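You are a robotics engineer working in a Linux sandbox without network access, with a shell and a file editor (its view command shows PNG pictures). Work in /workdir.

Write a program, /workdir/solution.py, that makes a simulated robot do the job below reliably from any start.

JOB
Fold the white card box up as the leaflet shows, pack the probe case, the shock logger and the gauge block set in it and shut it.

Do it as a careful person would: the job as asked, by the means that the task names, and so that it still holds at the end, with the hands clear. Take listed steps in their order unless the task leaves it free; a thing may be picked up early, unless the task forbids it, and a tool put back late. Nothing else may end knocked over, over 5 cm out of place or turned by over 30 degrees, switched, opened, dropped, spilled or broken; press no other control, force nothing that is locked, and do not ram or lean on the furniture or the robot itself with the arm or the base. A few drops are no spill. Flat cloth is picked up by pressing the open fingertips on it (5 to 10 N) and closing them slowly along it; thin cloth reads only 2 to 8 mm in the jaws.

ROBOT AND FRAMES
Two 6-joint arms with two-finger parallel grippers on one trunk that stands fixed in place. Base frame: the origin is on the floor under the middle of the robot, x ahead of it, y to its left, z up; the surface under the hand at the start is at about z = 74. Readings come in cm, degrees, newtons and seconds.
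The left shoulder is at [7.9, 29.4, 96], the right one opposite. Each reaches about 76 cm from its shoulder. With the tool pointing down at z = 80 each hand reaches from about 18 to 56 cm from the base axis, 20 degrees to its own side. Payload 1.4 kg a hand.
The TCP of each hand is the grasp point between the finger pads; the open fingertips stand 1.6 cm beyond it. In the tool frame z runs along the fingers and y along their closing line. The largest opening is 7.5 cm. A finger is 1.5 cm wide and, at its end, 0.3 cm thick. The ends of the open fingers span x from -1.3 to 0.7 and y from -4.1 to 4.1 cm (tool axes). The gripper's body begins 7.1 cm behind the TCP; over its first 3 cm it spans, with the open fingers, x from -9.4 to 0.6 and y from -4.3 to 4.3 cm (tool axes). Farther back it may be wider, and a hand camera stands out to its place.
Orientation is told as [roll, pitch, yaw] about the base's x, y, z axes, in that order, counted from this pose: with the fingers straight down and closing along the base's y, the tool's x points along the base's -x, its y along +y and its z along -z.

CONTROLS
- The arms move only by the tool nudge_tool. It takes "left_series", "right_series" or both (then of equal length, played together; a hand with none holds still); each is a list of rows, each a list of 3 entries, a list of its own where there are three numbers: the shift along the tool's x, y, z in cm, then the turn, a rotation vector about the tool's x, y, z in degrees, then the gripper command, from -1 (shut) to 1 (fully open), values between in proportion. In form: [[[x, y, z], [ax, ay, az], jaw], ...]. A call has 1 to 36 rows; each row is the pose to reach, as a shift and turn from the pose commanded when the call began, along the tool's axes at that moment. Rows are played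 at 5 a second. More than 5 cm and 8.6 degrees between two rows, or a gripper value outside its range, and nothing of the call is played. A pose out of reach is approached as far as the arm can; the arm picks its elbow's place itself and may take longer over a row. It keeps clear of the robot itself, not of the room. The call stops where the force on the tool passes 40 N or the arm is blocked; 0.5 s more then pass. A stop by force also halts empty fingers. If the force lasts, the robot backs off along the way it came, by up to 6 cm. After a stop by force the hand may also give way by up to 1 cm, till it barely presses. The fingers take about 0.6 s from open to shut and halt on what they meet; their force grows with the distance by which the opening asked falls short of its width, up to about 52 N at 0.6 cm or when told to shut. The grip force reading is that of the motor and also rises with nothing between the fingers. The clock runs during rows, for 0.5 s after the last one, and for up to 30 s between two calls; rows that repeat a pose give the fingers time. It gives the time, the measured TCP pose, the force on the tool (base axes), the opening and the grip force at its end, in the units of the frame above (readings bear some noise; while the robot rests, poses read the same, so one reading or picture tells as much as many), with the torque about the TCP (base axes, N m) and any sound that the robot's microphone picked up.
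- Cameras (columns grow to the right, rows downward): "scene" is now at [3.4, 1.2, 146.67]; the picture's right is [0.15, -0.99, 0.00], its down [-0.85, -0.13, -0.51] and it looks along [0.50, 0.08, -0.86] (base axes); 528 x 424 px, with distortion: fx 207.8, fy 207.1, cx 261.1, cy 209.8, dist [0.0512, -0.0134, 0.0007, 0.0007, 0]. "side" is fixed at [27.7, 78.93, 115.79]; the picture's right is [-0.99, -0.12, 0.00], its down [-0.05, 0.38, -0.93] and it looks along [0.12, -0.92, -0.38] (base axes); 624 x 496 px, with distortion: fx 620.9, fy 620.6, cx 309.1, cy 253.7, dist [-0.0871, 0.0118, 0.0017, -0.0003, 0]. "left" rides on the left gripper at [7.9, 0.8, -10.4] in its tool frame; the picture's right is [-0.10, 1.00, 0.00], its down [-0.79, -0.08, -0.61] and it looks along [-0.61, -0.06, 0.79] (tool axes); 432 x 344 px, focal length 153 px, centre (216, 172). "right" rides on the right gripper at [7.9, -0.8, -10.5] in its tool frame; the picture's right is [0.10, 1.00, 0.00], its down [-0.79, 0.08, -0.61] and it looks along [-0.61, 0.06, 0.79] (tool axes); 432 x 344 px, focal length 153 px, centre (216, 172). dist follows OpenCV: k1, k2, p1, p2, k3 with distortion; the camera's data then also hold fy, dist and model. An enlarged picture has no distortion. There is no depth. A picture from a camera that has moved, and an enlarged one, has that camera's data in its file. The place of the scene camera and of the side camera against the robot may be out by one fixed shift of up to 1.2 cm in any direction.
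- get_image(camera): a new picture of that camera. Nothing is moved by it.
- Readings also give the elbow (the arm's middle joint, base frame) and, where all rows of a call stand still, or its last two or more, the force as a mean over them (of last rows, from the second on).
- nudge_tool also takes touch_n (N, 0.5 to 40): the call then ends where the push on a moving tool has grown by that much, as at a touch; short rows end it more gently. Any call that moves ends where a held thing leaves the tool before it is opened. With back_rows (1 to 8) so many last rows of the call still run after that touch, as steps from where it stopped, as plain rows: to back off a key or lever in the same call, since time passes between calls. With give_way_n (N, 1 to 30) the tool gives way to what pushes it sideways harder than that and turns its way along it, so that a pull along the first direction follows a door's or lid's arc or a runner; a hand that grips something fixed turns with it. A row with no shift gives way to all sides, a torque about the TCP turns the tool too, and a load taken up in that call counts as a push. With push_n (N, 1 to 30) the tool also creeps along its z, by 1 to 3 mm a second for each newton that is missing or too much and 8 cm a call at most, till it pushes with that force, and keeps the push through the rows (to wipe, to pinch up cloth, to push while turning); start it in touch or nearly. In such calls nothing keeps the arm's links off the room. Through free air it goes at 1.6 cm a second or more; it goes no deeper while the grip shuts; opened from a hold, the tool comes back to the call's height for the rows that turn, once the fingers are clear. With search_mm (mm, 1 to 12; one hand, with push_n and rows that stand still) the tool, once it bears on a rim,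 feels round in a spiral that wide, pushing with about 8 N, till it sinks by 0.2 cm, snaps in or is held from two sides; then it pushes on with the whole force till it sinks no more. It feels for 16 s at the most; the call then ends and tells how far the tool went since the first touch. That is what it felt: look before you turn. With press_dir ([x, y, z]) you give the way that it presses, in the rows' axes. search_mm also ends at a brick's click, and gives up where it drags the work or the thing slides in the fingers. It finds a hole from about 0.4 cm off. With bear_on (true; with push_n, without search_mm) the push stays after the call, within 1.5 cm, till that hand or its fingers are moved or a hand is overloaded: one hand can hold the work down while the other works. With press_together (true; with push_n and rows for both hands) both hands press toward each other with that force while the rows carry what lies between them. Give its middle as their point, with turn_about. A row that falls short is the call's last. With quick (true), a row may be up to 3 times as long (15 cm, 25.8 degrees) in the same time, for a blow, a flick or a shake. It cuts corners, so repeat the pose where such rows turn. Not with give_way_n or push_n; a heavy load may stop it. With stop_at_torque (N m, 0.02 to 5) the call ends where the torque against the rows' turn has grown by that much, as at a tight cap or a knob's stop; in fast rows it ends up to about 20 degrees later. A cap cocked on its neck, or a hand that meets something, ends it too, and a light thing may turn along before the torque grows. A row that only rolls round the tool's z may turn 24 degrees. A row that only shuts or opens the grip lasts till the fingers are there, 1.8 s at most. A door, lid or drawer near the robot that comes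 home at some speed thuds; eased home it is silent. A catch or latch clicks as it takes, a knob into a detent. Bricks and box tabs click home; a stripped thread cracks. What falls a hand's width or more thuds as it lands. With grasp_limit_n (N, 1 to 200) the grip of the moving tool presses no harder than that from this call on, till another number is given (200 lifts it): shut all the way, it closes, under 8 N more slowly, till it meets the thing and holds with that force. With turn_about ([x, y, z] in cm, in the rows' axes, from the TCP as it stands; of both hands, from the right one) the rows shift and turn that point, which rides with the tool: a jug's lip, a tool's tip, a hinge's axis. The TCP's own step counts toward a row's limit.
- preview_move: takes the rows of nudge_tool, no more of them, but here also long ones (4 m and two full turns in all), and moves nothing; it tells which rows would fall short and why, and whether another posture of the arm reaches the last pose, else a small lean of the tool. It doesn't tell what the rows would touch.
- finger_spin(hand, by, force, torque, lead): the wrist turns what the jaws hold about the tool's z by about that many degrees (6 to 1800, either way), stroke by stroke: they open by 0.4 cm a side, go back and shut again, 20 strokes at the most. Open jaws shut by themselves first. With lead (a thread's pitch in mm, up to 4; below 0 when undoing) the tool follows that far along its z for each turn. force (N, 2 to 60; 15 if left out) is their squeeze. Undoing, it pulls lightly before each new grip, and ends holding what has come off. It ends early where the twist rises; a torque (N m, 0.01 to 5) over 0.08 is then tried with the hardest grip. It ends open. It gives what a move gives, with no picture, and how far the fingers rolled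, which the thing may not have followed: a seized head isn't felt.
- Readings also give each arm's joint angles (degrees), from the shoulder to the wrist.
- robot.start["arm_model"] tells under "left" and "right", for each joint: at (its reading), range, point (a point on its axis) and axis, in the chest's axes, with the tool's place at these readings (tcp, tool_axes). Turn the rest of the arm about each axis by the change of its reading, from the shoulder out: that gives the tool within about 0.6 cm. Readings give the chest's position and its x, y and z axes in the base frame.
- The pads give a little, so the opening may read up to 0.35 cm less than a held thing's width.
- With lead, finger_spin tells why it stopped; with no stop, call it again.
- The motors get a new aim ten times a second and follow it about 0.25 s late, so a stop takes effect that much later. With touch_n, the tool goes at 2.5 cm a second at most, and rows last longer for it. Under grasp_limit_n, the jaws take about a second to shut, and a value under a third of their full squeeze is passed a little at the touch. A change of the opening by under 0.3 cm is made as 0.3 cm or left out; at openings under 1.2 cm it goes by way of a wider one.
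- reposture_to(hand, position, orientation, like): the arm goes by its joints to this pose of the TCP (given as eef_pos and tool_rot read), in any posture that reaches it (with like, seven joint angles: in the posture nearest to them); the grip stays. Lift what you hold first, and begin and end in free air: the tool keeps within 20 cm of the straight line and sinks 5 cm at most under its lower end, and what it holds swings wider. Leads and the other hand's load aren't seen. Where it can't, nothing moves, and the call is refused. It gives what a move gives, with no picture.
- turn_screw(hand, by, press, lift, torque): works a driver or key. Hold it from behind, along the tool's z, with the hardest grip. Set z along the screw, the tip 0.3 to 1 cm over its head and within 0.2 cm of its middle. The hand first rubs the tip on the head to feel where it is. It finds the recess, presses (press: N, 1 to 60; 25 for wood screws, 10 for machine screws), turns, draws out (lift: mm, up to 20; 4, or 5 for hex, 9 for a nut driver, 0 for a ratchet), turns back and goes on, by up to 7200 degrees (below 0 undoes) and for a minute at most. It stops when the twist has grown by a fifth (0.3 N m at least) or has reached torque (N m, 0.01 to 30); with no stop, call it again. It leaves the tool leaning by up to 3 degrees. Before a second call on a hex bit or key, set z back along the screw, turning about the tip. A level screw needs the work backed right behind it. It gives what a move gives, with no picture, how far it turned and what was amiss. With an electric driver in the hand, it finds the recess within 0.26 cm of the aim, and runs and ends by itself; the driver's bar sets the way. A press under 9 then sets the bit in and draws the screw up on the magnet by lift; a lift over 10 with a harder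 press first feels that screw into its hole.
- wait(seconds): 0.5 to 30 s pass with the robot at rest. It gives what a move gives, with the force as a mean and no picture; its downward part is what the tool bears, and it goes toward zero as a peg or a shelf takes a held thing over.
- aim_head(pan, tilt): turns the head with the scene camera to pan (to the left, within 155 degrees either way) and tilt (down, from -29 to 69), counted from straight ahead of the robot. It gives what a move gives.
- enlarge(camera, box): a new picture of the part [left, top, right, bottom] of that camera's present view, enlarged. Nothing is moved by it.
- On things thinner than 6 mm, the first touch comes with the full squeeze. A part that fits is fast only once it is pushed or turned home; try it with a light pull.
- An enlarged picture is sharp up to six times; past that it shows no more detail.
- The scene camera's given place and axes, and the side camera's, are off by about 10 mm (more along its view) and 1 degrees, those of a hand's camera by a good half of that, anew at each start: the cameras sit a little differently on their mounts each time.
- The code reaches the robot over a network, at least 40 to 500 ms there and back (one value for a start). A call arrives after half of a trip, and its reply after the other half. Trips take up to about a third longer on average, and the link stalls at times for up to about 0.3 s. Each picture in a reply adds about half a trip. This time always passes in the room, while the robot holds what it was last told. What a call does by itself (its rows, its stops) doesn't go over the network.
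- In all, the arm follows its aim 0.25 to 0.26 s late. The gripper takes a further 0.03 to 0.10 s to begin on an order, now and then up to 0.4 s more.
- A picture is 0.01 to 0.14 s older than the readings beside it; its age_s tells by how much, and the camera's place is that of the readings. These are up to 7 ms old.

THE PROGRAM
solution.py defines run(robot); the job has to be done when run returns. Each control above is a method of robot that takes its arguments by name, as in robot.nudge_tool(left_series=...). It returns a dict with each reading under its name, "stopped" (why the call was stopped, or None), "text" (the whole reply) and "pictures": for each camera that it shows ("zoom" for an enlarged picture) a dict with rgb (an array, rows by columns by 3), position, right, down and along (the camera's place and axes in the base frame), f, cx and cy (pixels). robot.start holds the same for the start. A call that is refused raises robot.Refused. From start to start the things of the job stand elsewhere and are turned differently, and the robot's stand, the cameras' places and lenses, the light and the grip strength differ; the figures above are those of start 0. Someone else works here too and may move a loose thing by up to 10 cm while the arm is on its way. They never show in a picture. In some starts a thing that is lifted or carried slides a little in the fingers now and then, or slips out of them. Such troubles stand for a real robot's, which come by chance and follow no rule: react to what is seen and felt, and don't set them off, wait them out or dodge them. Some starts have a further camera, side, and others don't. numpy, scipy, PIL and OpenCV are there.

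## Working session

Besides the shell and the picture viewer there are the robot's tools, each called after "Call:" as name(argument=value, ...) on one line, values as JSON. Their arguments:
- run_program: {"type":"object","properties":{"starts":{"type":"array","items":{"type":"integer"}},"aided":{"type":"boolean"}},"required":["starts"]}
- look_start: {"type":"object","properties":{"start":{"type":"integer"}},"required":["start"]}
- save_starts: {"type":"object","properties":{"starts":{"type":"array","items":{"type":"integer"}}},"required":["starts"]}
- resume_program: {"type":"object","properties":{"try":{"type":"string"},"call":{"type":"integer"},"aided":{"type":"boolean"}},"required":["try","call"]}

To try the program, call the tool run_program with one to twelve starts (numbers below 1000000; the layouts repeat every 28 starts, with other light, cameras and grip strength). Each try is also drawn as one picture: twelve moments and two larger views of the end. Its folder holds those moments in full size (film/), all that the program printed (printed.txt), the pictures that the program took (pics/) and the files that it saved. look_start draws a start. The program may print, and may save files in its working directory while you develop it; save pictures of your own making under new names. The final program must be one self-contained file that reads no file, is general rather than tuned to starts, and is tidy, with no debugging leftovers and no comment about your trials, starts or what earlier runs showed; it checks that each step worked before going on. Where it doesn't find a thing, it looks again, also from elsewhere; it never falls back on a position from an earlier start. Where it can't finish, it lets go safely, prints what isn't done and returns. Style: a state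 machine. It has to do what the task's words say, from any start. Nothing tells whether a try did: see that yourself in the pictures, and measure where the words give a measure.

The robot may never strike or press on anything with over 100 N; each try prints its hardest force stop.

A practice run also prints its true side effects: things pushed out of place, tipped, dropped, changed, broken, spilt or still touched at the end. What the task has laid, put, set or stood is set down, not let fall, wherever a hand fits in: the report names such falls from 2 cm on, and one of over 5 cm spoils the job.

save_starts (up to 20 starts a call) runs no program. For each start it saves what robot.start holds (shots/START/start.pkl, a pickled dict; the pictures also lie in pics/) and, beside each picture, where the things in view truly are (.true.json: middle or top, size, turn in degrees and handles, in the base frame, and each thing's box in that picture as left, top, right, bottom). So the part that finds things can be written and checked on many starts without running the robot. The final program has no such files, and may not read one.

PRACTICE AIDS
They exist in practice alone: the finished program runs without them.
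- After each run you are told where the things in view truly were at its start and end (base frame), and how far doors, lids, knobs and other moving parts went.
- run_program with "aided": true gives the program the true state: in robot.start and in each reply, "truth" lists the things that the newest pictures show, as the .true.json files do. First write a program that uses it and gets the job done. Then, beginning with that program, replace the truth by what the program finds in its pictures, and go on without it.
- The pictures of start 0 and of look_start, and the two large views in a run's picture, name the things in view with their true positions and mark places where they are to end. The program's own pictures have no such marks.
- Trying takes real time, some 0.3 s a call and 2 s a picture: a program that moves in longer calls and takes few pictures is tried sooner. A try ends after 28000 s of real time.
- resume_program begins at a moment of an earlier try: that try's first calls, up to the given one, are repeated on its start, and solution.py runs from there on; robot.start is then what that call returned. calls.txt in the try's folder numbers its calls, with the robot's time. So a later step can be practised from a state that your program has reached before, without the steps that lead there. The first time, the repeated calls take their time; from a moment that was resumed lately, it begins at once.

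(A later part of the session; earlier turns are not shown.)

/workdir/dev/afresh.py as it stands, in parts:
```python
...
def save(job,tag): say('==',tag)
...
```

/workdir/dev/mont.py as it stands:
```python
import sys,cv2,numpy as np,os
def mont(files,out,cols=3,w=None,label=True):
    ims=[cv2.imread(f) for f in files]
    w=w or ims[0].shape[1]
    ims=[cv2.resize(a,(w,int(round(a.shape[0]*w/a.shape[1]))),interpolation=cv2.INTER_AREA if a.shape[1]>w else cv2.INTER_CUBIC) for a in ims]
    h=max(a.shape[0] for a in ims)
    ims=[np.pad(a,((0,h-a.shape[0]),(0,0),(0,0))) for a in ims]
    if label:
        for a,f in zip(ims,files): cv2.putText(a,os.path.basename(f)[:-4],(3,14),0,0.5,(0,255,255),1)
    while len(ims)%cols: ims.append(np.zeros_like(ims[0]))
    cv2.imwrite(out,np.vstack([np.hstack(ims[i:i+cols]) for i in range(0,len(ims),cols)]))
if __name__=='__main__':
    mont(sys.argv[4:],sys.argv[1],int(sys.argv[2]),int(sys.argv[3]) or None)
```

Call:
run_program(starts=[146,147,148,149,150,151,152,153,154,155,156,157])

```text
start 146: the program ran to its end; ended at 1390 s after 626 calls; force stops 1, the hardest at 40 N; side effects: none; picture: runs/115_start146/film.png
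truly, at the start (base frame, cm): white card box middle [34.4, -15.3, 74.1], turned -176.0 degrees; probe case middle [45.5, 13.0, 75.4], turned -92.0 degrees; white card box inside top [34.4, -15.4, 74.3], turned -176.0 degrees; shock logger middle [37.8, 12.8, 75.4], turned -85.0 degrees; gauge block set middle [53.2, 13.1, 75.3], turned -87.0 degrees; white card box back wall middle [35.2, -25.8, 74.1], turned to -0.0 degrees (shut 90.0, open 0.0); white card box right side middle [22.8, -16.2, 74.1], turned to 0.0 degrees (shut 90.0, open 0.0); white card box left side middle [45.9, -14.4, 74.1], turned to 0.0 degrees (shut 90.0, open 0.0); white card box right back ear middle [23.6, -26.7, 74.1], turned to 0.0 degrees (shut 90.0, open 0.0); white card box left back ear middle [46.7, -24.9, 74.1], turned to 0.0 degrees (shut 90.0, open 0.0); white card box front wall middle [33.5, -4.7, 74.1], turned to -0.0 degrees (shut 90.0, open 0.0); white card box wall top middle [33.3, -1.9, 74.1], turned to -0.0 degrees (shut 90.0, open 0.0); white card box lid middle [36.0, -35.9, 74.1], turned to 0.0 degrees (shut 90.0, open 0.0); white card box right front ear middle [22.0, -5.4, 74.1], turned to -0.0 degrees (shut 90.0, open 0.0); white card box left front ear middle [45.1, -3.6, 74.1], turned to -0.0 degrees (shut 90.0, open 0.0); white card box inner wall middle [33.1, 0.9, 74.1], turned to 0.0 degrees (shut 90.0, open 0.0)
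truly, at the end (base frame, cm): white card box middle [39.5, -10.3, 74.1], turned -178.0 degrees; probe case middle [44.8, -10.6, 75.3], turned -88.0 degrees; white card box inside top [39.5, -10.5, 74.3], turned -178.0 degrees; shock logger middle [40.4, -10.3, 75.3], turned -88.0 degrees; gauge block set middle [34.5, -10.1, 75.2], turned -88.0 degrees
truly, parts that move: white card box back wall turns from 90 (shut) to 0 (open) degrees: -0 at the start, -0.1 to 90.6 on the way, 87.5 at the end; white card box right side turns from 90 (shut) to 0 (open) degrees: 0 at the start, 0 to 149.7 on the way, 89.6 at the end; white card box left side turns from 90 (shut) to 0 (open) degrees: 0 at the start, 0 to 157.8 on the way, 89.8 at the end; white card box right back ear turns from 90 (shut) to 0 (open) degrees: 0 at the start, -33.6 to 156.8 on the way, 90.2 at the end; white card box left back ear turns from 90 (shut) to 0 (open) degrees: 0 at the start, -60.4 to 152.7 on the way, 90.4 at the end; white card box front wall turns from 90 (shut) to 0 (open) degrees: -0 at the start, -0.1 to 90.7 on the way, 89.4 at the end; white card box wall top turns from 90 (shut) to 0 (open) degrees: -0 at the start, -0.4 to 97.8 on the way, 83.6 at the end; white card box lid turns from 90 (shut) to 0 (open) degrees: 0 at the start, -0.3 to 93.4 on the way, 93.3 at the end
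Could not fold wings and flap: the wing+ does not rise.
The box is folded, packed and shut.

start 147: the program ran to its end; ended at 1162 s after 542 calls; force stops 1, the hardest at 50 N; side effects: none; picture: runs/115_start147/film.png
truly, at the start (base frame, cm): white card box middle [46.7, -5.0, 74.2], turned -165.0 degrees; probe case middle [43.4, 26.8, 75.4], turned -86.0 degrees; white card box inside top [46.8, -5.2, 74.3], turned -165.0 degrees; shock logger middle [35.8, 25.8, 75.4], turned -79.0 degrees; gauge block set middle [51.1, 27.8, 75.3], turned -81.0 degrees; goods tray middle [43.4, 26.8, 74.5], turned -83.0 degrees; white card box right front ear middle [32.7, 2.3, 74.2], turned to -0.0 degrees (shut 90.0, open 0.0); white card box right side middle [35.5, -8.1, 74.2], turned to -0.0 degrees (shut 90.0, open 0.0); white card box inner wall middle [42.5, 10.6, 74.2], turned to 0.0 degrees (shut 90.0, open 0.0); white card box right back ear middle [38.3, -18.3, 74.2], turned to 0.0 degrees (shut 90.0, open 0.0); white card box front wall middle [43.9, 5.2, 74.2], turned to -0.0 degrees (shut 90.0, open 0.0); white card box wall top middle [43.2, 7.9, 74.2], turned to 0.0 degrees (shut 90.0, open 0.0); white card box back wall middle [49.5, -15.3, 74.2], turned to 0.0 degrees (shut 90.0, open 0.0); white card box left front ear middle [55.1, 8.4, 74.2], turned to -0.0 degrees (shut 90.0, open 0.0); white card box right lid wing middle [42.0, -28.1, 74.1], turned to 0.0 degrees (shut 90.0, open 0.0); white card box left side middle [57.9, -2.0, 74.2], turned to -0.0 degrees (shut 90.0, open 0.0)
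truly, at the end (base frame, cm): white card box middle [41.5, -10.7, 74.1], turned -179.0 degrees; probe case middle [46.9, -11.5, 75.3], turned -88.0 degrees; white card box inside top [41.5, -10.9, 74.3], turned -179.0 degrees; shock logger middle [41.7, -10.8, 75.3], turned -88.0 degrees; gauge block set middle [36.3, -11.1, 75.2], turned -88.0 degrees; goods tray middle [43.4, 26.8, 74.5], turned -83.0 degrees
truly, parts that move: white card box right front ear turns from 90 (shut) to 0 (open) degrees: -0 at the start, -30.8 to 150.2 on the way, 89.6 at the end; white card box right side turns from 90 (shut) to 0 (open) degrees: -0 at the start, -0 to 149.1 on the way, 89.6 at the end; white card box inner wall turns from 90 (shut) to 0 (open) degrees: 0 at the start, -0.5 to 107.1 on the way, 95.7 at the end; white card box right back ear turns from 90 (shut) to 0 (open) degrees: 0 at the start, -31.3 to 153.6 on the way, 90 at the end; white card box front wall turns from 90 (shut) to 0 (open) degrees: -0 at the start, -0.2 to 90.7 on the way, 89.4 at the end; white card box wall top turns from 90 (shut) to 0 (open) degrees: 0 at the start, -0.4 to 97.7 on the way, 83.5 at the end; white card box back wall turns from 90 (shut) to 0 (open) degrees: 0 at the start, -0.4 to 90.5 on the way, 87.6 at the end; white card box left front ear turns from 90 (shut) to 0 (open) degrees: -0 at the start, -32.4 to 157.3 on the way, 89.6 at the end
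The box is folded, packed and shut.

start 148: the program ran to its end; ended at 1489 s after 614 calls; force stops 0; side effects: none; picture: runs/115_start148/film.png
truly, at the start (base frame, cm): white card box middle [50.6, -22.5, 74.1], turned 169.0 degrees; probe case middle [48.4, 9.7, 75.4], turned 98.0 degrees; white card box inside top [50.6, -22.6, 74.3], turned 169.0 degrees; shock logger middle [55.9, 11.2, 75.4], turned 105.0 degrees; gauge block set middle [40.8, 8.3, 75.3], turned 103.0 degrees; white card box right side middle [39.2, -20.3, 74.1], turned to 0.0 degrees (shut 90.0, open 0.0); white card box right back ear middle [37.3, -30.7, 74.1], turned to 0.0 degrees (shut 90.0, open 0.0); white card box back wall middle [48.6, -32.9, 74.1], turned to -0.0 degrees (shut 90.0, open 0.0); white card box right front ear middle [41.2, -9.8, 74.1], turned to -0.0 degrees (shut 90.0, open 0.0); white card box right lid wing middle [36.3, -41.2, 74.1], turned to 0.0 degrees (shut 90.0, open 0.0); white card box front wall middle [52.6, -12.0, 74.1], turned to -0.0 degrees (shut 90.0, open 0.0); white card box lid middle [46.8, -42.8, 74.1], turned to 0.0 degrees (shut 90.0, open 0.0); white card box wall top middle [53.1, -9.3, 74.1], turned to -0.0 degrees (shut 90.0, open 0.0); white card box inner wall middle [53.6, -6.6, 74.1], turned to -0.0 degrees (shut 90.0, open 0.0); white card box left side middle [62.0, -24.6, 74.1], turned to 0.0 degrees (shut 90.0, open 0.0); white card box left back ear middle [60.1, -35.0, 74.1], turned to 0.0 degrees (shut 90.0, open 0.0)
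truly, at the end (base frame, cm): white card box middle [40.6, -10.8, 74.1], turned 178.0 degrees; probe case middle [46.0, -12.0, 75.3], turned 90.0 degrees; white card box inside top [40.6, -11.0, 74.3], turned 178.0 degrees; shock logger middle [41.3, -11.0, 75.3], turned 88.0 degrees; gauge block set middle [35.9, -10.5, 75.2], turned 89.0 degrees
truly, parts that move: white card box right side turns from 90 (shut) to 0 (open) degrees: 0 at the start, 0 to 150.2 on the way, 89.7 at the end; white card box right back ear turns from 90 (shut) to 0 (open) degrees: 0 at the start, -35.5 to 151.1 on the way, 89.4 at the end; white card box back wall turns from 90 (shut) to 0 (open) degrees: -0 at the start, -0.4 to 90.5 on the way, 87.4 at the end; white card box right front ear turns from 90 (shut) to 0 (open) degrees: -0 at the start, -35 to 163.1 on the way, 89.6 at the end; white card box right lid wing turns from 90 (shut) to 0 (open) degrees: 0 at the start, 0 to 162.9 on the way, 95.9 at the end; white card box front wall turns from 90 (shut) to 0 (open) degrees: -0 at the start, -0.1 to 90.9 on the way, 89.4 at the end; white card box lid turns from 90 (shut) to 0 (open) degrees: 0 at the start, -0.3 to 94.8 on the way, 91.6 at the end; white card box wall top turns from 90 (shut) to 0 (open) degrees: -0 at the start, -0.3 to 97 on the way, 83.6 at the end
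The box is folded, packed and shut.

start 149: the program ran to its end; ended at 1233 s after 500 calls; force stops 1, the hardest at 40 N; side effects: none; picture: runs/115_start149/film.png
truly, at the start (base frame, cm): white card box middle [41.5, -11.7, 74.1], turned 163.0 degrees; probe case middle [36.8, 23.8, 75.4], turned -79.0 degrees; white card box inside top [41.5, -11.8, 74.3], turned 163.0 degrees; shock logger middle [29.3, 21.9, 75.4], turned -72.0 degrees; gauge block set middle [44.2, 25.7, 75.3], turned -74.0 degrees; white card box right side middle [30.4, -8.3, 74.1], turned to 0.0 degrees (shut 90.0, open 0.0); white card box right front ear middle [33.6, 2.0, 74.1], turned to -0.0 degrees (shut 90.0, open 0.0); goods tray middle [36.8, 23.8, 74.5], turned -76.0 degrees; white card box right back ear middle [27.3, -18.4, 74.1], turned to 0.0 degrees (shut 90.0, open 0.0); white card box front wall middle [44.6, -1.5, 74.1], turned to -0.0 degrees (shut 90.0, open 0.0); white card box wall top middle [45.4, 1.1, 74.1], turned to -0.0 degrees (shut 90.0, open 0.0); white card box inner wall middle [46.3, 3.8, 74.1], turned to -0.0 degrees (shut 90.0, open 0.0); white card box back wall middle [38.4, -21.8, 74.1], turned to -0.0 degrees (shut 90.0, open 0.0); white card box right lid wing middle [25.2, -28.7, 74.1], turned to 0.0 degrees (shut 90.0, open 0.0); white card box left side middle [52.6, -15.1, 74.1], turned to 0.0 degrees (shut 90.0, open 0.0); white card box left front ear middle [55.8, -4.8, 74.1], turned to -0.0 degrees (shut 90.0, open 0.0)
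truly, at the end (base frame, cm): white card box middle [40.3, -11.0, 74.1], turned -179.0 degrees; probe case middle [45.6, -11.3, 75.3], turned -88.0 degrees; white card box inside top [40.3, -11.1, 74.3], turned -179.0 degrees; shock logger middle [41.1, -10.6, 75.3], turned -88.0 degrees; gauge block set middle [35.4, -10.8, 75.2], turned -88.0 degrees; goods tray middle [36.8, 23.8, 74.5], turned -76.0 degrees
truly, parts that move: white card box right side turns from 90 (shut) to 0 (open) degrees: 0 at the start, 0 to 149.7 on the way, 89.7 at the end; white card box right front ear turns from 90 (shut) to 0 (open) degrees: -0 at the start, -33 to 153.1 on the way, 89.6 at the end; white card box right back ear turns from 90 (shut) to 0 (open) degrees: 0 at the start, -33.5 to 154.6 on the way, 90.1 at the end; white card box front wall turns from 90 (shut) to 0 (open) degrees: -0 at the start, -0.2 to 90.6 on the way, 89.5 at the end; white card box wall top turns from 90 (shut) to 0 (open) degrees: -0 at the start, -0.4 to 97.8 on the way, 83.2 at the end; white card box inner wall turns from 90 (shut) to 0 (open) degrees: -0 at the start, -0.9 to 100.9 on the way, 95.9 at the end; white card box back wall turns from 90 (shut) to 0 (open) degrees: -0 at the start, -0.5 to 90.5 on the way, 87.9 at the end; white card box right lid wing turns from 90 (shut) to 0 (open) degrees: 0 at the start, 0 to 158 on the way, 93.5 at the end
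The box is folded, packed and shut.

start 150: the program ran to its end; ended at 1246 s after 488 calls; force stops 1, the hardest at 40 N; side effects: none; picture: runs/115_start150/film.png
truly, at the start (base frame, cm): white card box middle [41.6, -13.3, 74.1], turned -167.0 degrees; probe case middle [42.3, 24.2, 75.4], turned -93.0 degrees; white card box inside top [41.6, -13.5, 74.3], turned -167.0 degrees; shock logger middle [34.6, 24.2, 75.4], turned -86.0 degrees; gauge block set middle [50.0, 24.1, 75.3], turned -88.0 degrees; white card box right front ear middle [27.8, -5.5, 74.1], turned to -0.0 degrees (shut 90.0, open 0.0); goods tray middle [42.3, 24.2, 74.5], turned -90.0 degrees; white card box right side middle [30.3, -15.9, 74.1], turned to 0.0 degrees (shut 90.0, open 0.0); white card box front wall middle [39.2, -2.9, 74.1], turned to -0.0 degrees (shut 90.0, open 0.0); white card box wall top middle [38.5, -0.2, 74.1], turned to -0.0 degrees (shut 90.0, open 0.0); white card box inner wall middle [37.9, 2.4, 74.1], turned to 0.0 degrees (shut 90.0, open 0.0); white card box right back ear middle [32.7, -26.2, 74.1], turned to 0.0 degrees (shut 90.0, open 0.0); white card box left front ear middle [50.4, -0.2, 74.1], turned to -0.0 degrees (shut 90.0, open 0.0); white card box back wall middle [44.0, -23.7, 74.1], turned to -0.0 degrees (shut 90.0, open 0.0); white card box left side middle [52.9, -10.7, 74.1], turned to 0.0 degrees (shut 90.0, open 0.0); white card box right lid wing middle [36.0, -36.2, 74.1], turned to 0.0 degrees (shut 90.0, open 0.0)
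truly, at the end (base frame, cm): white card box middle [39.2, -10.2, 74.1], turned -177.0 degrees; probe case middle [44.3, -10.1, 75.3], turned -87.0 degrees; white card box inside top [39.3, -10.4, 74.3], turned -177.0 degrees; shock logger middle [40.2, -10.0, 75.3], turned -90.0 degrees; gauge block set middle [34.3, -9.9, 75.2], turned -87.0 degrees; goods tray middle [42.3, 24.2, 74.5], turned -90.0 degrees
truly, parts that move: white card box right front ear turns from 90 (shut) to 0 (open) degrees: -0 at the start, -30.3 to 156 on the way, 89.6 at the end; white card box right side turns from 90 (shut) to 0 (open) degrees: 0 at the start, 0 to 149 on the way, 89.6 at the end; white card box front wall turns from 90 (shut) to 0 (open) degrees: -0 at the start, -0.1 to 90.5 on the way, 89.4 at the end; white card box wall top turns from 90 (shut) to 0 (open) degrees: -0 at the start, -0.3 to 98.2 on the way, 83.7 at the end; white card box inner wall turns from 90 (shut) to 0 (open) degrees: 0 at the start, -0.2 to 100.8 on the way, 95.4 at the end; white card box right back ear turns from 90 (shut) to 0 (open) degrees: 0 at the start, -30.8 to 153 on the way, 90 at the end; white card box left front ear turns from 90 (shut) to 0 (open) degrees: -0 at the start, -44.4 to 152.8 on the way, 89.6 at the end; white card box back wall turns from 90 (shut) to 0 (open) degrees: -0 at the start, -0.4 to 90.5 on the way, 87.6 at the end
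The box is folded, packed and shut.

start 151: the program ran to its end; ended at 1317 s after 545 calls; force stops 0; side effects: none; picture: runs/115_start151/film.png
truly, at the start (base frame, cm): white card box middle [36.8, -19.6, 74.1], turned -170.0 degrees; probe case middle [46.9, 12.1, 75.4], turned 95.0 degrees; white card box inside top [36.8, -19.7, 74.3], turned -170.0 degrees; shock logger middle [54.6, 13.1, 75.4], turned 102.0 degrees; gauge block set middle [39.3, 11.0, 75.3], turned 100.0 degrees; white card box right side middle [25.3, -21.6, 74.1], turned to 0.0 degrees (shut 90.0, open 0.0); white card box right front ear middle [23.5, -11.0, 74.1], turned to -0.0 degrees (shut 90.0, open 0.0); white card box front wall middle [34.9, -9.1, 74.1], turned to -0.0 degrees (shut 90.0, open 0.0); white card box wall top middle [34.4, -6.4, 74.1], turned to -0.0 degrees (shut 90.0, open 0.0); white card box right back ear middle [27.2, -32.0, 74.1], turned to 0.0 degrees (shut 90.0, open 0.0); white card box inner wall middle [33.9, -3.7, 74.1], turned to 0.0 degrees (shut 90.0, open 0.0); white card box back wall middle [38.6, -30.0, 74.1], turned to -0.0 degrees (shut 90.0, open 0.0); white card box left side middle [48.2, -17.5, 74.1], turned to 0.0 degrees (shut 90.0, open 0.0); white card box left front ear middle [46.3, -6.9, 74.1], turned to -0.0 degrees (shut 90.0, open 0.0); white card box left back ear middle [50.1, -27.9, 74.1], turned to 0.0 degrees (shut 90.0, open 0.0); white card box right lid wing middle [30.0, -42.1, 74.1], turned to 0.0 degrees (shut 90.0, open 0.0)
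truly, at the end (base frame, cm): white card box middle [43.6, -10.6, 74.1], turned -177.0 degrees; probe case middle [48.9, -10.7, 75.3], turned 93.0 degrees; white card box inside top [43.6, -10.7, 74.3], turned -177.0 degrees; shock logger middle [44.3, -10.3, 75.3], turned 92.0 degrees; gauge block set middle [38.6, -10.3, 75.2], turned 94.0 degrees
truly, parts that move: white card box right side turns from 90 (shut) to 0 (open) degrees: 0 at the start, 0 to 148.6 on the way, 89.6 at the end; white card box right front ear turns from 90 (shut) to 0 (open) degrees: -0 at the start, -28.8 to 150.7 on the way, 89.6 at the end; white card box front wall turns from 90 (shut) to 0 (open) degrees: -0 at the start, -0.1 to 90.6 on the way, 89.5 at the end; white card box wall top turns from 90 (shut) to 0 (open) degrees: -0 at the start, -0.3 to 98.2 on the way, 83.1 at the end; white card box right back ear turns from 90 (shut) to 0 (open) degrees: 0 at the start, -29.3 to 149.4 on the way, 89.4 at the end; white card box inner wall turns from 90 (shut) to 0 (open) degrees: 0 at the start, -1 to 105.3 on the way, 96 at the end; white card box back wall turns from 90 (shut) to 0 (open) degrees: -0 at the start, -0.4 to 90.5 on the way, 87.6 at the end; white card box left side turns from 90 (shut) to 0 (open) degrees: 0 at the start, 0 to 152.4 on the way, 89.7 at the end
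The box is folded, packed and shut.

start 152: the program ran to its end; ended at 1234 s after 506 calls; force stops 1, the hardest at 40 N; side effects: none; picture: runs/115_start152/film.png
truly, at the start (base frame, cm): white card box middle [39.9, -6.8, 74.1], turned 165.0 degrees; probe case middle [47.3, 26.3, 75.4], turned 174.0 degrees; white card box inside top [39.9, -7.0, 74.3], turned 165.0 degrees; shock logger middle [47.7, 34.0, 75.4], turned -179.0 degrees; gauge block set middle [47.0, 18.6, 75.3], turned 179.0 degrees; white card box right side middle [28.7, -3.8, 74.1], turned to 0.0 degrees (shut 90.0, open 0.0); white card box right back ear middle [25.9, -14.0, 74.1], turned to 0.0 degrees (shut 90.0, open 0.0); white card box right front ear middle [31.6, 6.6, 74.1], turned to -0.0 degrees (shut 90.0, open 0.0); white card box back wall middle [37.1, -17.1, 74.1], turned to -0.0 degrees (shut 90.0, open 0.0); goods tray middle [47.3, 26.3, 74.5], turned 177.0 degrees; white card box inner wall middle [44.2, 8.7, 74.1], turned to 0.0 degrees (shut 90.0, open 0.0); white card box front wall middle [42.7, 3.4, 74.1], turned to -0.0 degrees (shut 90.0, open 0.0); white card box wall top middle [43.5, 6.1, 74.1], turned to -0.0 degrees (shut 90.0, open 0.0); white card box right lid wing middle [24.1, -24.3, 74.1], turned to 0.0 degrees (shut 90.0, open 0.0); white card box lid middle [34.4, -26.8, 74.1], turned to 0.0 degrees (shut 90.0, open 0.0); white card box left side middle [51.1, -9.9, 74.1], turned to 0.0 degrees (shut 90.0, open 0.0)
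truly, at the end (base frame, cm): white card box middle [41.9, -10.0, 74.1], turned -175.0 degrees; probe case middle [47.4, -9.7, 75.3], turned 95.0 degrees; white card box inside top [42.0, -10.2, 74.3], turned -175.0 degrees; shock logger middle [42.8, -9.5, 75.3], turned 94.0 degrees; gauge block set middle [37.0, -9.9, 75.2], turned 95.0 degrees; goods tray middle [47.3, 26.3, 74.5], turned 177.0 degrees
truly, parts that move: white card box right side turns from 90 (shut) to 0 (open) degrees: 0 at the start, 0 to 148.4 on the way, 89.5 at the end; white card box right back ear turns from 90 (shut) to 0 (open) degrees: 0 at the start, -28.4 to 146.7 on the way, 89.4 at the end; white card box right front ear turns from 90 (shut) to 0 (open) degrees: -0 at the start, -27.9 to 149.5 on the way, 89.6 at the end; white card box back wall turns from 90 (shut) to 0 (open) degrees: -0 at the start, -0.3 to 90.5 on the way, 87.5 at the end; white card box inner wall turns from 90 (shut) to 0 (open) degrees: 0 at the start, -1.3 to 105.3 on the way, 96 at the end; white card box front wall turns from 90 (shut) to 0 (open) degrees: -0 at the start, -0.1 to 90.5 on the way, 89.5 at the end; white card box wall top turns from 90 (shut) to 0 (open) degrees: -0 at the start, -0.3 to 97.8 on the way, 83.1 at the end; white card box right lid wing turns from 90 (shut) to 0 (open) degrees: 0 at the start, 0 to 156.1 on the way, 92.1 at the end
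The box is folded, packed and shut.

start 153: the program ran to its end; ended at 1353 s after 568 calls; force stops 0; side effects: none; picture: runs/115_start153/film.png
truly, at the start (base frame, cm): white card box middle [40.3, -15.3, 74.1], turned -169.0 degrees; probe case middle [37.5, 17.8, 75.4], turned -98.0 degrees; white card box inside top [40.3, -15.5, 74.3], turned -169.0 degrees; shock logger middle [29.8, 18.5, 75.4], turned -91.0 degrees; gauge block set middle [45.1, 17.2, 75.3], turned -93.0 degrees; goods tray middle [37.5, 17.8, 74.5], turned -95.0 degrees; white card box right front ear middle [26.8, -7.1, 74.1], turned to -0.0 degrees (shut 90.0, open 0.0); white card box inner wall middle [37.1, 0.5, 74.1], turned to 0.0 degrees (shut 90.0, open 0.0); white card box right side middle [28.9, -17.6, 74.1], turned to 0.0 degrees (shut 90.0, open 0.0); white card box wall top middle [37.6, -2.2, 74.1], turned to -0.0 degrees (shut 90.0, open 0.0); white card box front wall middle [38.2, -4.9, 74.1], turned to -0.0 degrees (shut 90.0, open 0.0); white card box right back ear middle [31.0, -28.0, 74.1], turned to 0.0 degrees (shut 90.0, open 0.0); white card box left front ear middle [49.5, -2.5, 74.1], turned to -0.0 degrees (shut 90.0, open 0.0); white card box back wall middle [42.4, -25.8, 74.1], turned to -0.0 degrees (shut 90.0, open 0.0); white card box left side middle [51.6, -13.0, 74.1], turned to 0.0 degrees (shut 90.0, open 0.0); white card box right lid wing middle [34.0, -38.1, 74.1], turned to 0.0 degrees (shut 90.0, open 0.0)
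truly, at the end (base frame, cm): white card box middle [40.4, -9.9, 74.1], turned -177.0 degrees; probe case middle [45.6, -10.2, 75.3], turned -86.0 degrees; white card box inside top [40.4, -10.1, 74.3], turned -177.0 degrees; shock logger middle [41.2, -10.1, 75.3], turned -87.0 degrees; gauge block set middle [35.3, -10.3, 75.2], turned -85.0 degrees; goods tray middle [37.5, 17.8, 74.5], turned -95.0 degrees
truly, parts that move: white card box right front ear turns from 90 (shut) to 0 (open) degrees: -0 at the start, -27.8 to 157.1 on the way, 89.6 at the end; white card box inner wall turns from 90 (shut) to 0 (open) degrees: 0 at the start, -1.1 to 110.7 on the way, 98.4 at the end; white card box right side turns from 90 (shut) to 0 (open) degrees: 0 at the start, 0 to 148.3 on the way, 89.6 at the end; white card box wall top turns from 90 (shut) to 0 (open) degrees: -0 at the start, -0.4 to 97.6 on the way, 80.6 at the end; white card box front wall turns from 90 (shut) to 0 (open) degrees: -0 at the start, -0.1 to 90.8 on the way, 89.5 at the end; white card box right back ear turns from 90 (shut) to 0 (open) degrees: 0 at the start, -28.1 to 153.4 on the way, 90.4 at the end; white card box left front ear turns from 90 (shut) to 0 (open) degrees: -0 at the start, -33.1 to 154 on the way, 89.6 at the end; white card box back wall turns from 90 (shut) to 0 (open) degrees: -0 at the start, -0.9 to 90.5 on the way, 87.6 at the end
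The box is folded, packed and shut.

start 154: the program ran to its end; ended at 1407 s after 635 calls; force stops 1, the hardest at 40 N; side effects: none; picture: runs/115_start154/film.png
truly, at the start (base frame, cm): white card box middle [38.5, -20.0, 74.1], turned -165.0 degrees; probe case middle [46.0, 12.6, 75.4], turned 82.0 degrees; white card box inside top [38.5, -20.2, 74.3], turned -165.0 degrees; shock logger middle [53.6, 11.9, 75.4], turned 89.0 degrees; gauge block set middle [38.3, 13.3, 75.3], turned 87.0 degrees; white card box front wall middle [35.8, -9.8, 74.1], turned to -0.0 degrees (shut 90.0, open 0.0); white card box wall top middle [35.0, -7.1, 74.1], turned to -0.0 degrees (shut 90.0, open 0.0); white card box right side middle [27.3, -23.0, 74.1], turned to 0.0 degrees (shut 90.0, open 0.0); white card box right front ear middle [24.5, -12.6, 74.1], turned to -0.0 degrees (shut 90.0, open 0.0); white card box inner wall middle [34.3, -4.4, 74.1], turned to -0.0 degrees (shut 90.0, open 0.0); white card box left side middle [49.7, -17.0, 74.1], turned to 0.0 degrees (shut 90.0, open 0.0); white card box back wall middle [41.2, -30.3, 74.1], turned to -0.0 degrees (shut 90.0, open 0.0); white card box left front ear middle [46.9, -6.7, 74.1], turned to -0.0 degrees (shut 90.0, open 0.0); white card box right back ear middle [30.0, -33.2, 74.1], turned to 0.0 degrees (shut 90.0, open 0.0); goods tray middle [46.0, 12.6, 74.5], turned 85.0 degrees; white card box left back ear middle [52.4, -27.3, 74.1], turned to 0.0 degrees (shut 90.0, open 0.0)
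truly, at the end (base frame, cm): white card box middle [40.8, -7.6, 74.1], turned -175.0 degrees; probe case middle [46.3, -7.4, 75.3], turned 95.0 degrees; white card box inside top [40.8, -7.8, 74.3], turned -175.0 degrees; shock logger middle [41.4, -7.2, 75.3], turned 95.0 degrees; gauge block set middle [35.8, -7.5, 75.2], turned 95.0 degrees
truly, parts that move: white card box front wall turns from 90 (shut) to 0 (open) degrees: -0 at the start, -0.1 to 91 on the way, 89.5 at the end; white card box wall top turns from 90 (shut) to 0 (open) degrees: -0 at the start, -0.3 to 97.6 on the way, 80.8 at the end; white card box right side turns from 90 (shut) to 0 (open) degrees: 0 at the start, 0 to 148.9 on the way, 89.7 at the end; white card box right front ear turns from 90 (shut) to 0 (open) degrees: -0 at the start, -30.1 to 151.9 on the way, 89.6 at the end; white card box inner wall turns from 90 (shut) to 0 (open) degrees: -0 at the start, -1.2 to 109.5 on the way, 98.2 at the end; white card box left side turns from 90 (shut) to 0 (open) degrees: 0 at the start, 0 to 158.8 on the way, 90.9 at the end; white card box back wall turns from 90 (shut) to 0 (open) degrees: -0 at the start, -0.8 to 90.5 on the way, 87.6 at the end; white card box left front ear turns from 90 (shut) to 0 (open) degrees: -0 at the start, -63.6 to 172 on the way, 89.6 at the end
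The box is folded, packed and shut.

start 155: the program ran to its end; ended at 1156 s after 541 calls; force stops 0; side effects: none; picture: runs/115_start155/film.png
truly, at the start (base frame, cm): white card box middle [42.9, -13.9, 74.1], turned 169.0 degrees; probe case middle [54.1, 21.4, 75.4], turned 84.0 degrees; white card box inside top [42.9, -14.0, 74.3], turned 169.0 degrees; shock logger middle [61.8, 21.0, 75.4], turned 91.0 degrees; gauge block set middle [46.4, 21.8, 75.3], turned 89.0 degrees; white card box right side middle [31.5, -11.6, 74.1], turned to 0.0 degrees (shut 90.0, open 0.0); white card box right back ear middle [29.5, -22.0, 74.1], turned to 0.0 degrees (shut 90.0, open 0.0); white card box back wall middle [40.9, -24.3, 74.1], turned to -0.0 degrees (shut 90.0, open 0.0); white card box right front ear middle [33.6, -1.1, 74.1], turned to -0.0 degrees (shut 90.0, open 0.0); white card box front wall middle [45.0, -3.4, 74.1], turned to -0.0 degrees (shut 90.0, open 0.0); white card box right lid wing middle [28.5, -32.5, 74.1], turned to 0.0 degrees (shut 90.0, open 0.0); white card box lid middle [38.9, -34.2, 74.1], turned to 0.0 degrees (shut 90.0, open 0.0); white card box left side middle [54.3, -16.1, 74.1], turned to 0.0 degrees (shut 90.0, open 0.0); white card box wall top middle [45.5, -0.7, 74.1], turned to -0.0 degrees (shut 90.0, open 0.0); white card box left back ear middle [52.3, -26.5, 74.1], turned to 0.0 degrees (shut 90.0, open 0.0); white card box inner wall middle [46.0, 2.0, 74.1], turned to 0.0 degrees (shut 90.0, open 0.0)
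truly, at the end (base frame, cm): white card box middle [41.0, -9.5, 74.1], turned -179.0 degrees; probe case middle [46.2, -10.4, 75.3], turned 91.0 degrees; white card box inside top [41.0, -9.6, 74.3], turned -179.0 degrees; shock logger middle [41.6, -9.8, 75.3], turned 90.0 degrees; gauge block set middle [35.9, -10.1, 75.2], turned 92.0 degrees
truly, parts that move: white card box right side turns from 90 (shut) to 0 (open) degrees: 0 at the start, 0 to 148.6 on the way, 89.4 at the end; white card box right back ear turns from 90 (shut) to 0 (open) degrees: 0 at the start, -29.2 to 152.6 on the way, 89.4 at the end; white card box back wall turns from 90 (shut) to 0 (open) degrees: -0 at the start, -0.5 to 90.5 on the way, 87.3 at the end; white card box right front ear turns from 90 (shut) to 0 (open) degrees: -0 at the start, -28.7 to 151.9 on the way, 89.6 at the end; white card box front wall turns from 90 (shut) to 0 (open) degrees: -0 at the start, -0.1 to 90.5 on the way, 89.5 at the end; white card box right lid wing turns from 90 (shut) to 0 (open) degrees: 0 at the start, 0 to 158.9 on the way, 93.3 at the end; white card box lid turns from 90 (shut) to 0 (open) degrees: 0 at the start, -0.6 to 93.3 on the way, 91.2 at the end; white card box left side turns from 90 (shut) to 0 (open) degrees: 0 at the start, 0 to 150.2 on the way, 89.4 at the end
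The box is folded, packed and shut.

start 156: the program ran to its end; ended at 1362 s after 599 calls; force stops 1, the hardest at 40 N; side effects: none; picture: runs/115_start156/film.png
truly, at the start (base frame, cm): white card box middle [32.5, -22.8, 74.1], turned -174.0 degrees; probe case middle [31.3, 12.7, 75.4], turned -97.0 degrees; white card box inside top [32.6, -23.0, 74.3], turned -174.0 degrees; shock logger middle [23.6, 13.2, 75.4], turned -90.0 degrees; gauge block set middle [39.0, 12.2, 75.3], turned -92.0 degrees; white card box front wall middle [31.5, -12.2, 74.1], turned to -0.0 degrees (shut 90.0, open 0.0); white card box wall top middle [31.2, -9.4, 74.1], turned to -0.0 degrees (shut 90.0, open 0.0); white card box inner wall middle [31.0, -6.7, 74.1], turned to 0.0 degrees (shut 90.0, open 0.0); goods tray middle [31.3, 12.7, 74.5], turned -94.0 degrees; white card box right front ear middle [19.9, -13.2, 74.1], turned to -0.0 degrees (shut 90.0, open 0.0); white card box left front ear middle [43.0, -11.0, 74.1], turned to -0.0 degrees (shut 90.0, open 0.0); white card box right side middle [21.0, -23.9, 74.1], turned to 0.0 degrees (shut 90.0, open 0.0); white card box left side middle [44.1, -21.7, 74.1], turned to 0.0 degrees (shut 90.0, open 0.0); white card box back wall middle [33.6, -33.4, 74.1], turned to -0.0 degrees (shut 90.0, open 0.0); white card box right back ear middle [22.0, -34.4, 74.1], turned to 0.0 degrees (shut 90.0, open 0.0); white card box left back ear middle [45.1, -32.2, 74.1], turned to 0.0 degrees (shut 90.0, open 0.0)
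truly, at the end (base frame, cm): white card box middle [40.0, -9.7, 74.1], turned -176.0 degrees; probe case middle [45.4, -10.0, 75.3], turned -87.0 degrees; white card box inside top [40.0, -9.8, 74.3], turned -176.0 degrees; shock logger middle [40.6, -9.1, 75.3], turned -85.0 degrees; gauge block set middle [34.8, -9.4, 75.2], turned -87.0 degrees; goods tray middle [31.3, 12.7, 74.5], turned -94.0 degrees
truly, parts that move: white card box front wall turns from 90 (shut) to 0 (open) degrees: -0 at the start, -0.1 to 90.6 on the way, 89.5 at the end; white card box wall top turns from 90 (shut) to 0 (open) degrees: -0 at the start, -0.3 to 97.8 on the way, 82.7 at the end; white card box inner wall turns from 90 (shut) to 0 (open) degrees: 0 at the start, -1.2 to 105.5 on the way, 96.4 at the end; white card box right front ear turns from 90 (shut) to 0 (open) degrees: -0 at the start, -27.5 to 156.4 on the way, 89.6 at the end; white card box left front ear turns from 90 (shut) to 0 (open) degrees: -0 at the start, -48.4 to 154.5 on the way, 89.6 at the end; white card box right side turns from 90 (shut) to 0 (open) degrees: 0 at the start, 0 to 148 on the way, 89.6 at the end; white card box left side turns from 90 (shut) to 0 (open) degrees: 0 at the start, 0 to 154.1 on the way, 89.7 at the end; white card box back wall turns from 90 (shut) to 0 (open) degrees: -0 at the start, -0.5 to 90.5 on the way, 87.6 at the end
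Could not pack: the gauge block set slipped in the grip.
The box is folded, packed and shut.

start 157: the program ran to its end; ended at 1204 s after 531 calls; force stops 1, the hardest at 40 N; side effects: none; picture: runs/115_start157/film.png
truly, at the start (base frame, cm): white card box middle [43.5, -19.4, 74.1], turned 169.0 degrees; probe case middle [40.0, 10.8, 75.4], turned -84.0 degrees; white card box inside top [43.5, -19.5, 74.3], turned 169.0 degrees; shock logger middle [32.4, 9.6, 75.4], turned -77.0 degrees; gauge block set middle [47.6, 12.0, 75.3], turned -79.0 degrees; goods tray middle [40.0, 10.8, 74.5], turned -81.0 degrees; white card box right side middle [32.1, -17.2, 74.1], turned to 0.0 degrees (shut 90.0, open 0.0); white card box right back ear middle [30.1, -27.6, 74.1], turned to 0.0 degrees (shut 90.0, open 0.0); white card box right front ear middle [34.1, -6.6, 74.1], turned to -0.0 degrees (shut 90.0, open 0.0); white card box inner wall middle [46.5, -3.5, 74.1], turned to 0.0 degrees (shut 90.0, open 0.0); white card box wall top middle [46.0, -6.2, 74.1], turned to -0.0 degrees (shut 90.0, open 0.0); white card box back wall middle [41.5, -29.8, 74.1], turned to -0.0 degrees (shut 90.0, open 0.0); white card box front wall middle [45.4, -8.9, 74.1], turned to -0.0 degrees (shut 90.0, open 0.0); white card box right lid wing middle [29.2, -38.1, 74.1], turned to 0.0 degrees (shut 90.0, open 0.0); white card box lid middle [39.6, -39.7, 74.1], turned to 0.0 degrees (shut 90.0, open 0.0); white card box left side middle [54.9, -21.5, 74.1], turned to 0.0 degrees (shut 90.0, open 0.0)
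truly, at the end (base frame, cm): white card box middle [42.5, -10.0, 74.1], turned -178.0 degrees; probe case middle [47.8, -10.8, 75.3], turned -88.0 degrees; white card box inside top [42.5, -10.2, 74.3], turned -178.0 degrees; shock logger middle [43.0, -9.6, 75.3], turned -89.0 degrees; gauge block set middle [37.3, -9.8, 75.2], turned -88.0 degrees
truly, parts that move: white card box right side turns from 90 (shut) to 0 (open) degrees: 0 at the start, 0 to 148.7 on the way, 89.6 at the end; white card box right back ear turns from 90 (shut) to 0 (open) degrees: 0 at the start, -29.7 to 153.2 on the way, 89.4 at the end; white card box right front ear turns from 90 (shut) to 0 (open) degrees: -0 at the start, -29.2 to 154.9 on the way, 89.6 at the end; white card box inner wall turns from 90 (shut) to 0 (open) degrees: 0 at the start, -1.5 to 109.5 on the way, 98 at the end; white card box wall top turns from 90 (shut) to 0 (open) degrees: -0 at the start, -0.3 to 98.1 on the way, 81 at the end; white card box back wall turns from 90 (shut) to 0 (open) degrees: -0 at the start, -0.4 to 90.5 on the way, 87.5 at the end; white card box front wall turns from 90 (shut) to 0 (open) degrees: -0 at the start, -0.3 to 90.7 on the way, 89.5 at the end; white card box right lid wing turns from 90 (shut) to 0 (open) degrees: 0 at the start, 0 to 161.3 on the way, 95 at the end
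The box is folded, packed and shut.
```

```bash
cd /workdir && cmp solution.py dev/final_115.py && echo same && L=""; for r in runs/115_start*; do L="$L $(ls $r/pics/*_left.png | sort -t/ -k4 -n | tail -1)"; done; echo $L; python3 dev/mont.py /tmp/a.png 4 432 $L; wc -l solution.py
```

```text
same
runs/115_start146/pics/681_left.png runs/115_start147/pics/596_left.png runs/115_start148/pics/671_left.png runs/115_start149/pics/556_left.png runs/115_start150/pics/544_left.png runs/115_start151/pics/598_left.png runs/115_start152/pics/561_left.png runs/115_start153/pics/625_left.png runs/115_start154/pics/693_left.png runs/115_start155/pics/594_left.png runs/115_start156/pics/655_left.png runs/115_start157/pics/583_left.png
2310 solution.py
```

View /tmp/a.png

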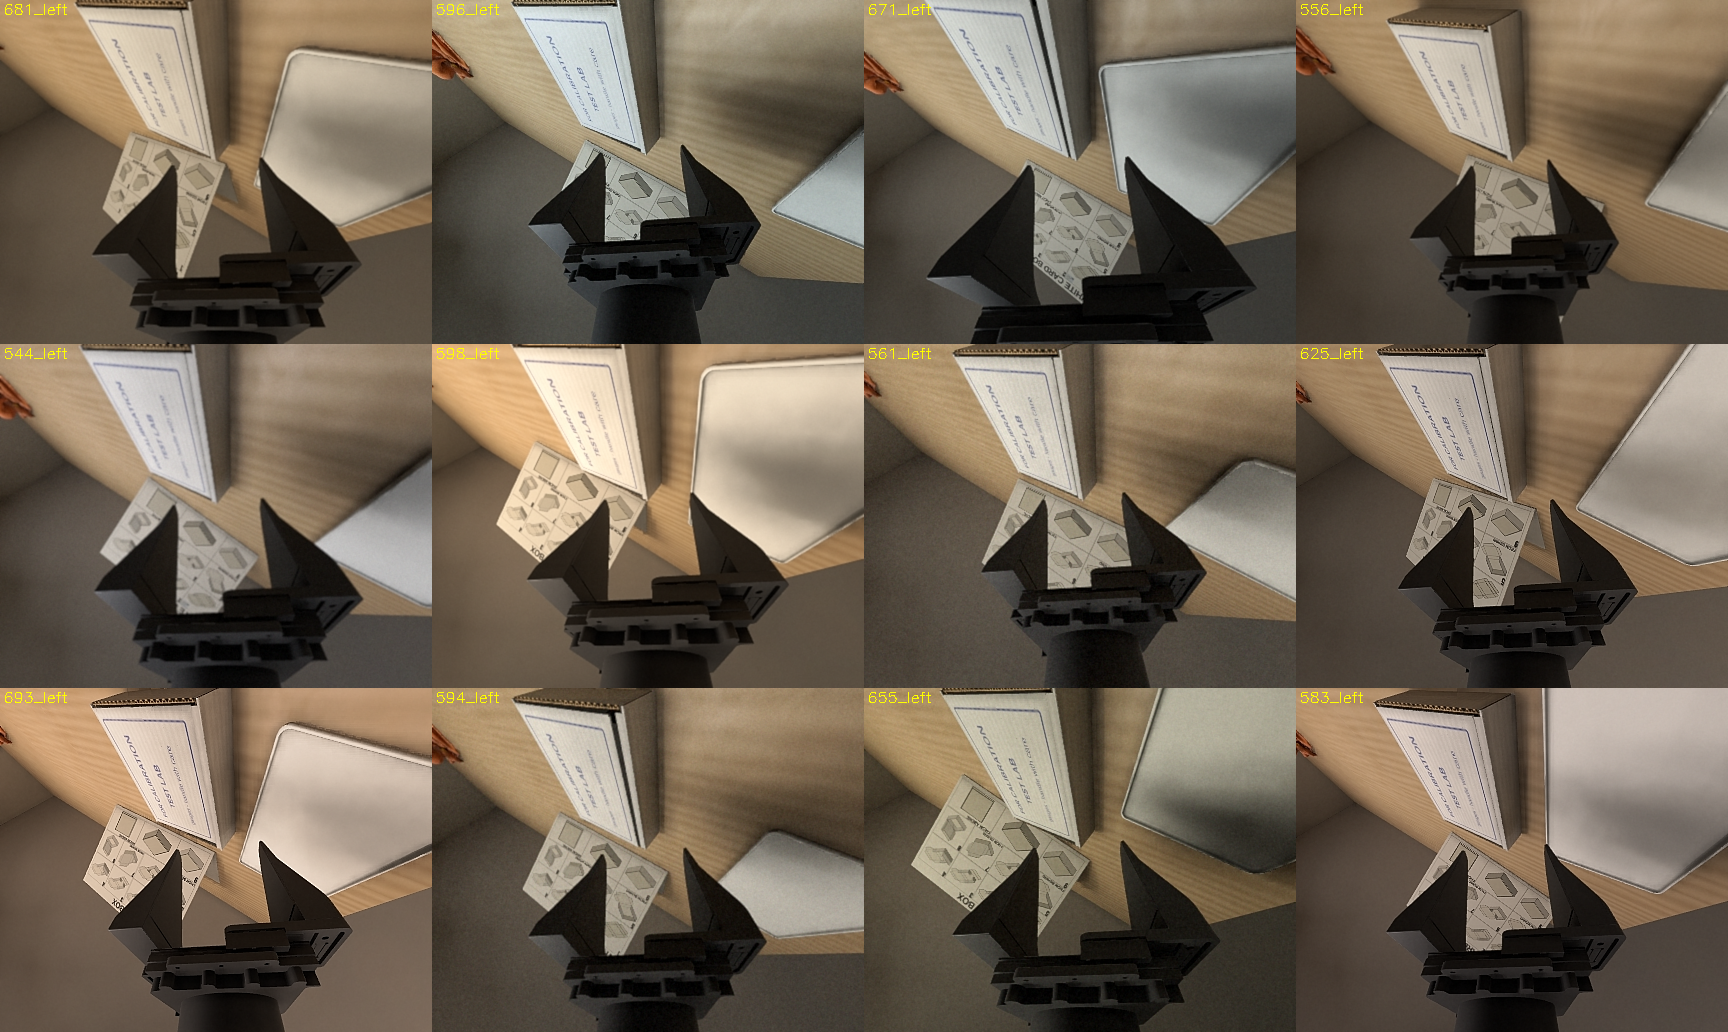

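```bash
cd /workdir && ls runs/115_start148 runs/115_start148/film; ls runs/115_start148/pics | sort -n | tail -12; python3 - <<'E'
from PIL import Image
fs=["runs/115_start148/pics/671_left.png","runs/115_start155/pics/594_left.png","runs/115_start154/pics/693_left.png"]
W=Image.new("RGB",(3*640,720))
for i,f in enumerate(fs):
    im=Image.open(f).crop((70,0,250,200)).resize((640,711),Image.LANCZOS)
    W.paste(im,(i*640,0))
W.save("/tmp/b.png")
E
tail -15 runs/115_start148/printed.txt; tail -8 runs/115_start155/printed.txt
```

```text
runs/115_start148:
calls.txt
film
film.png
pics
printed.txt
solution.py

runs/115_start148/film:
00_0s.png
01_35s.png
02_96s.png
03_153s.png
04_217s.png
05_314s.png
06_510s.png
07_717s.png
08_896s.png
09_1055s.png
10_1302s.png
11_1489s.png
642_left.json
642_left.png
647_left.json
647_left.png
648_left.json
648_left.png
654_left.json
654_left.png
669_left.json
669_left.png
671_left.json
671_left.png
The box is folded, packed and shut.
The box is folded, packed and shut.
```

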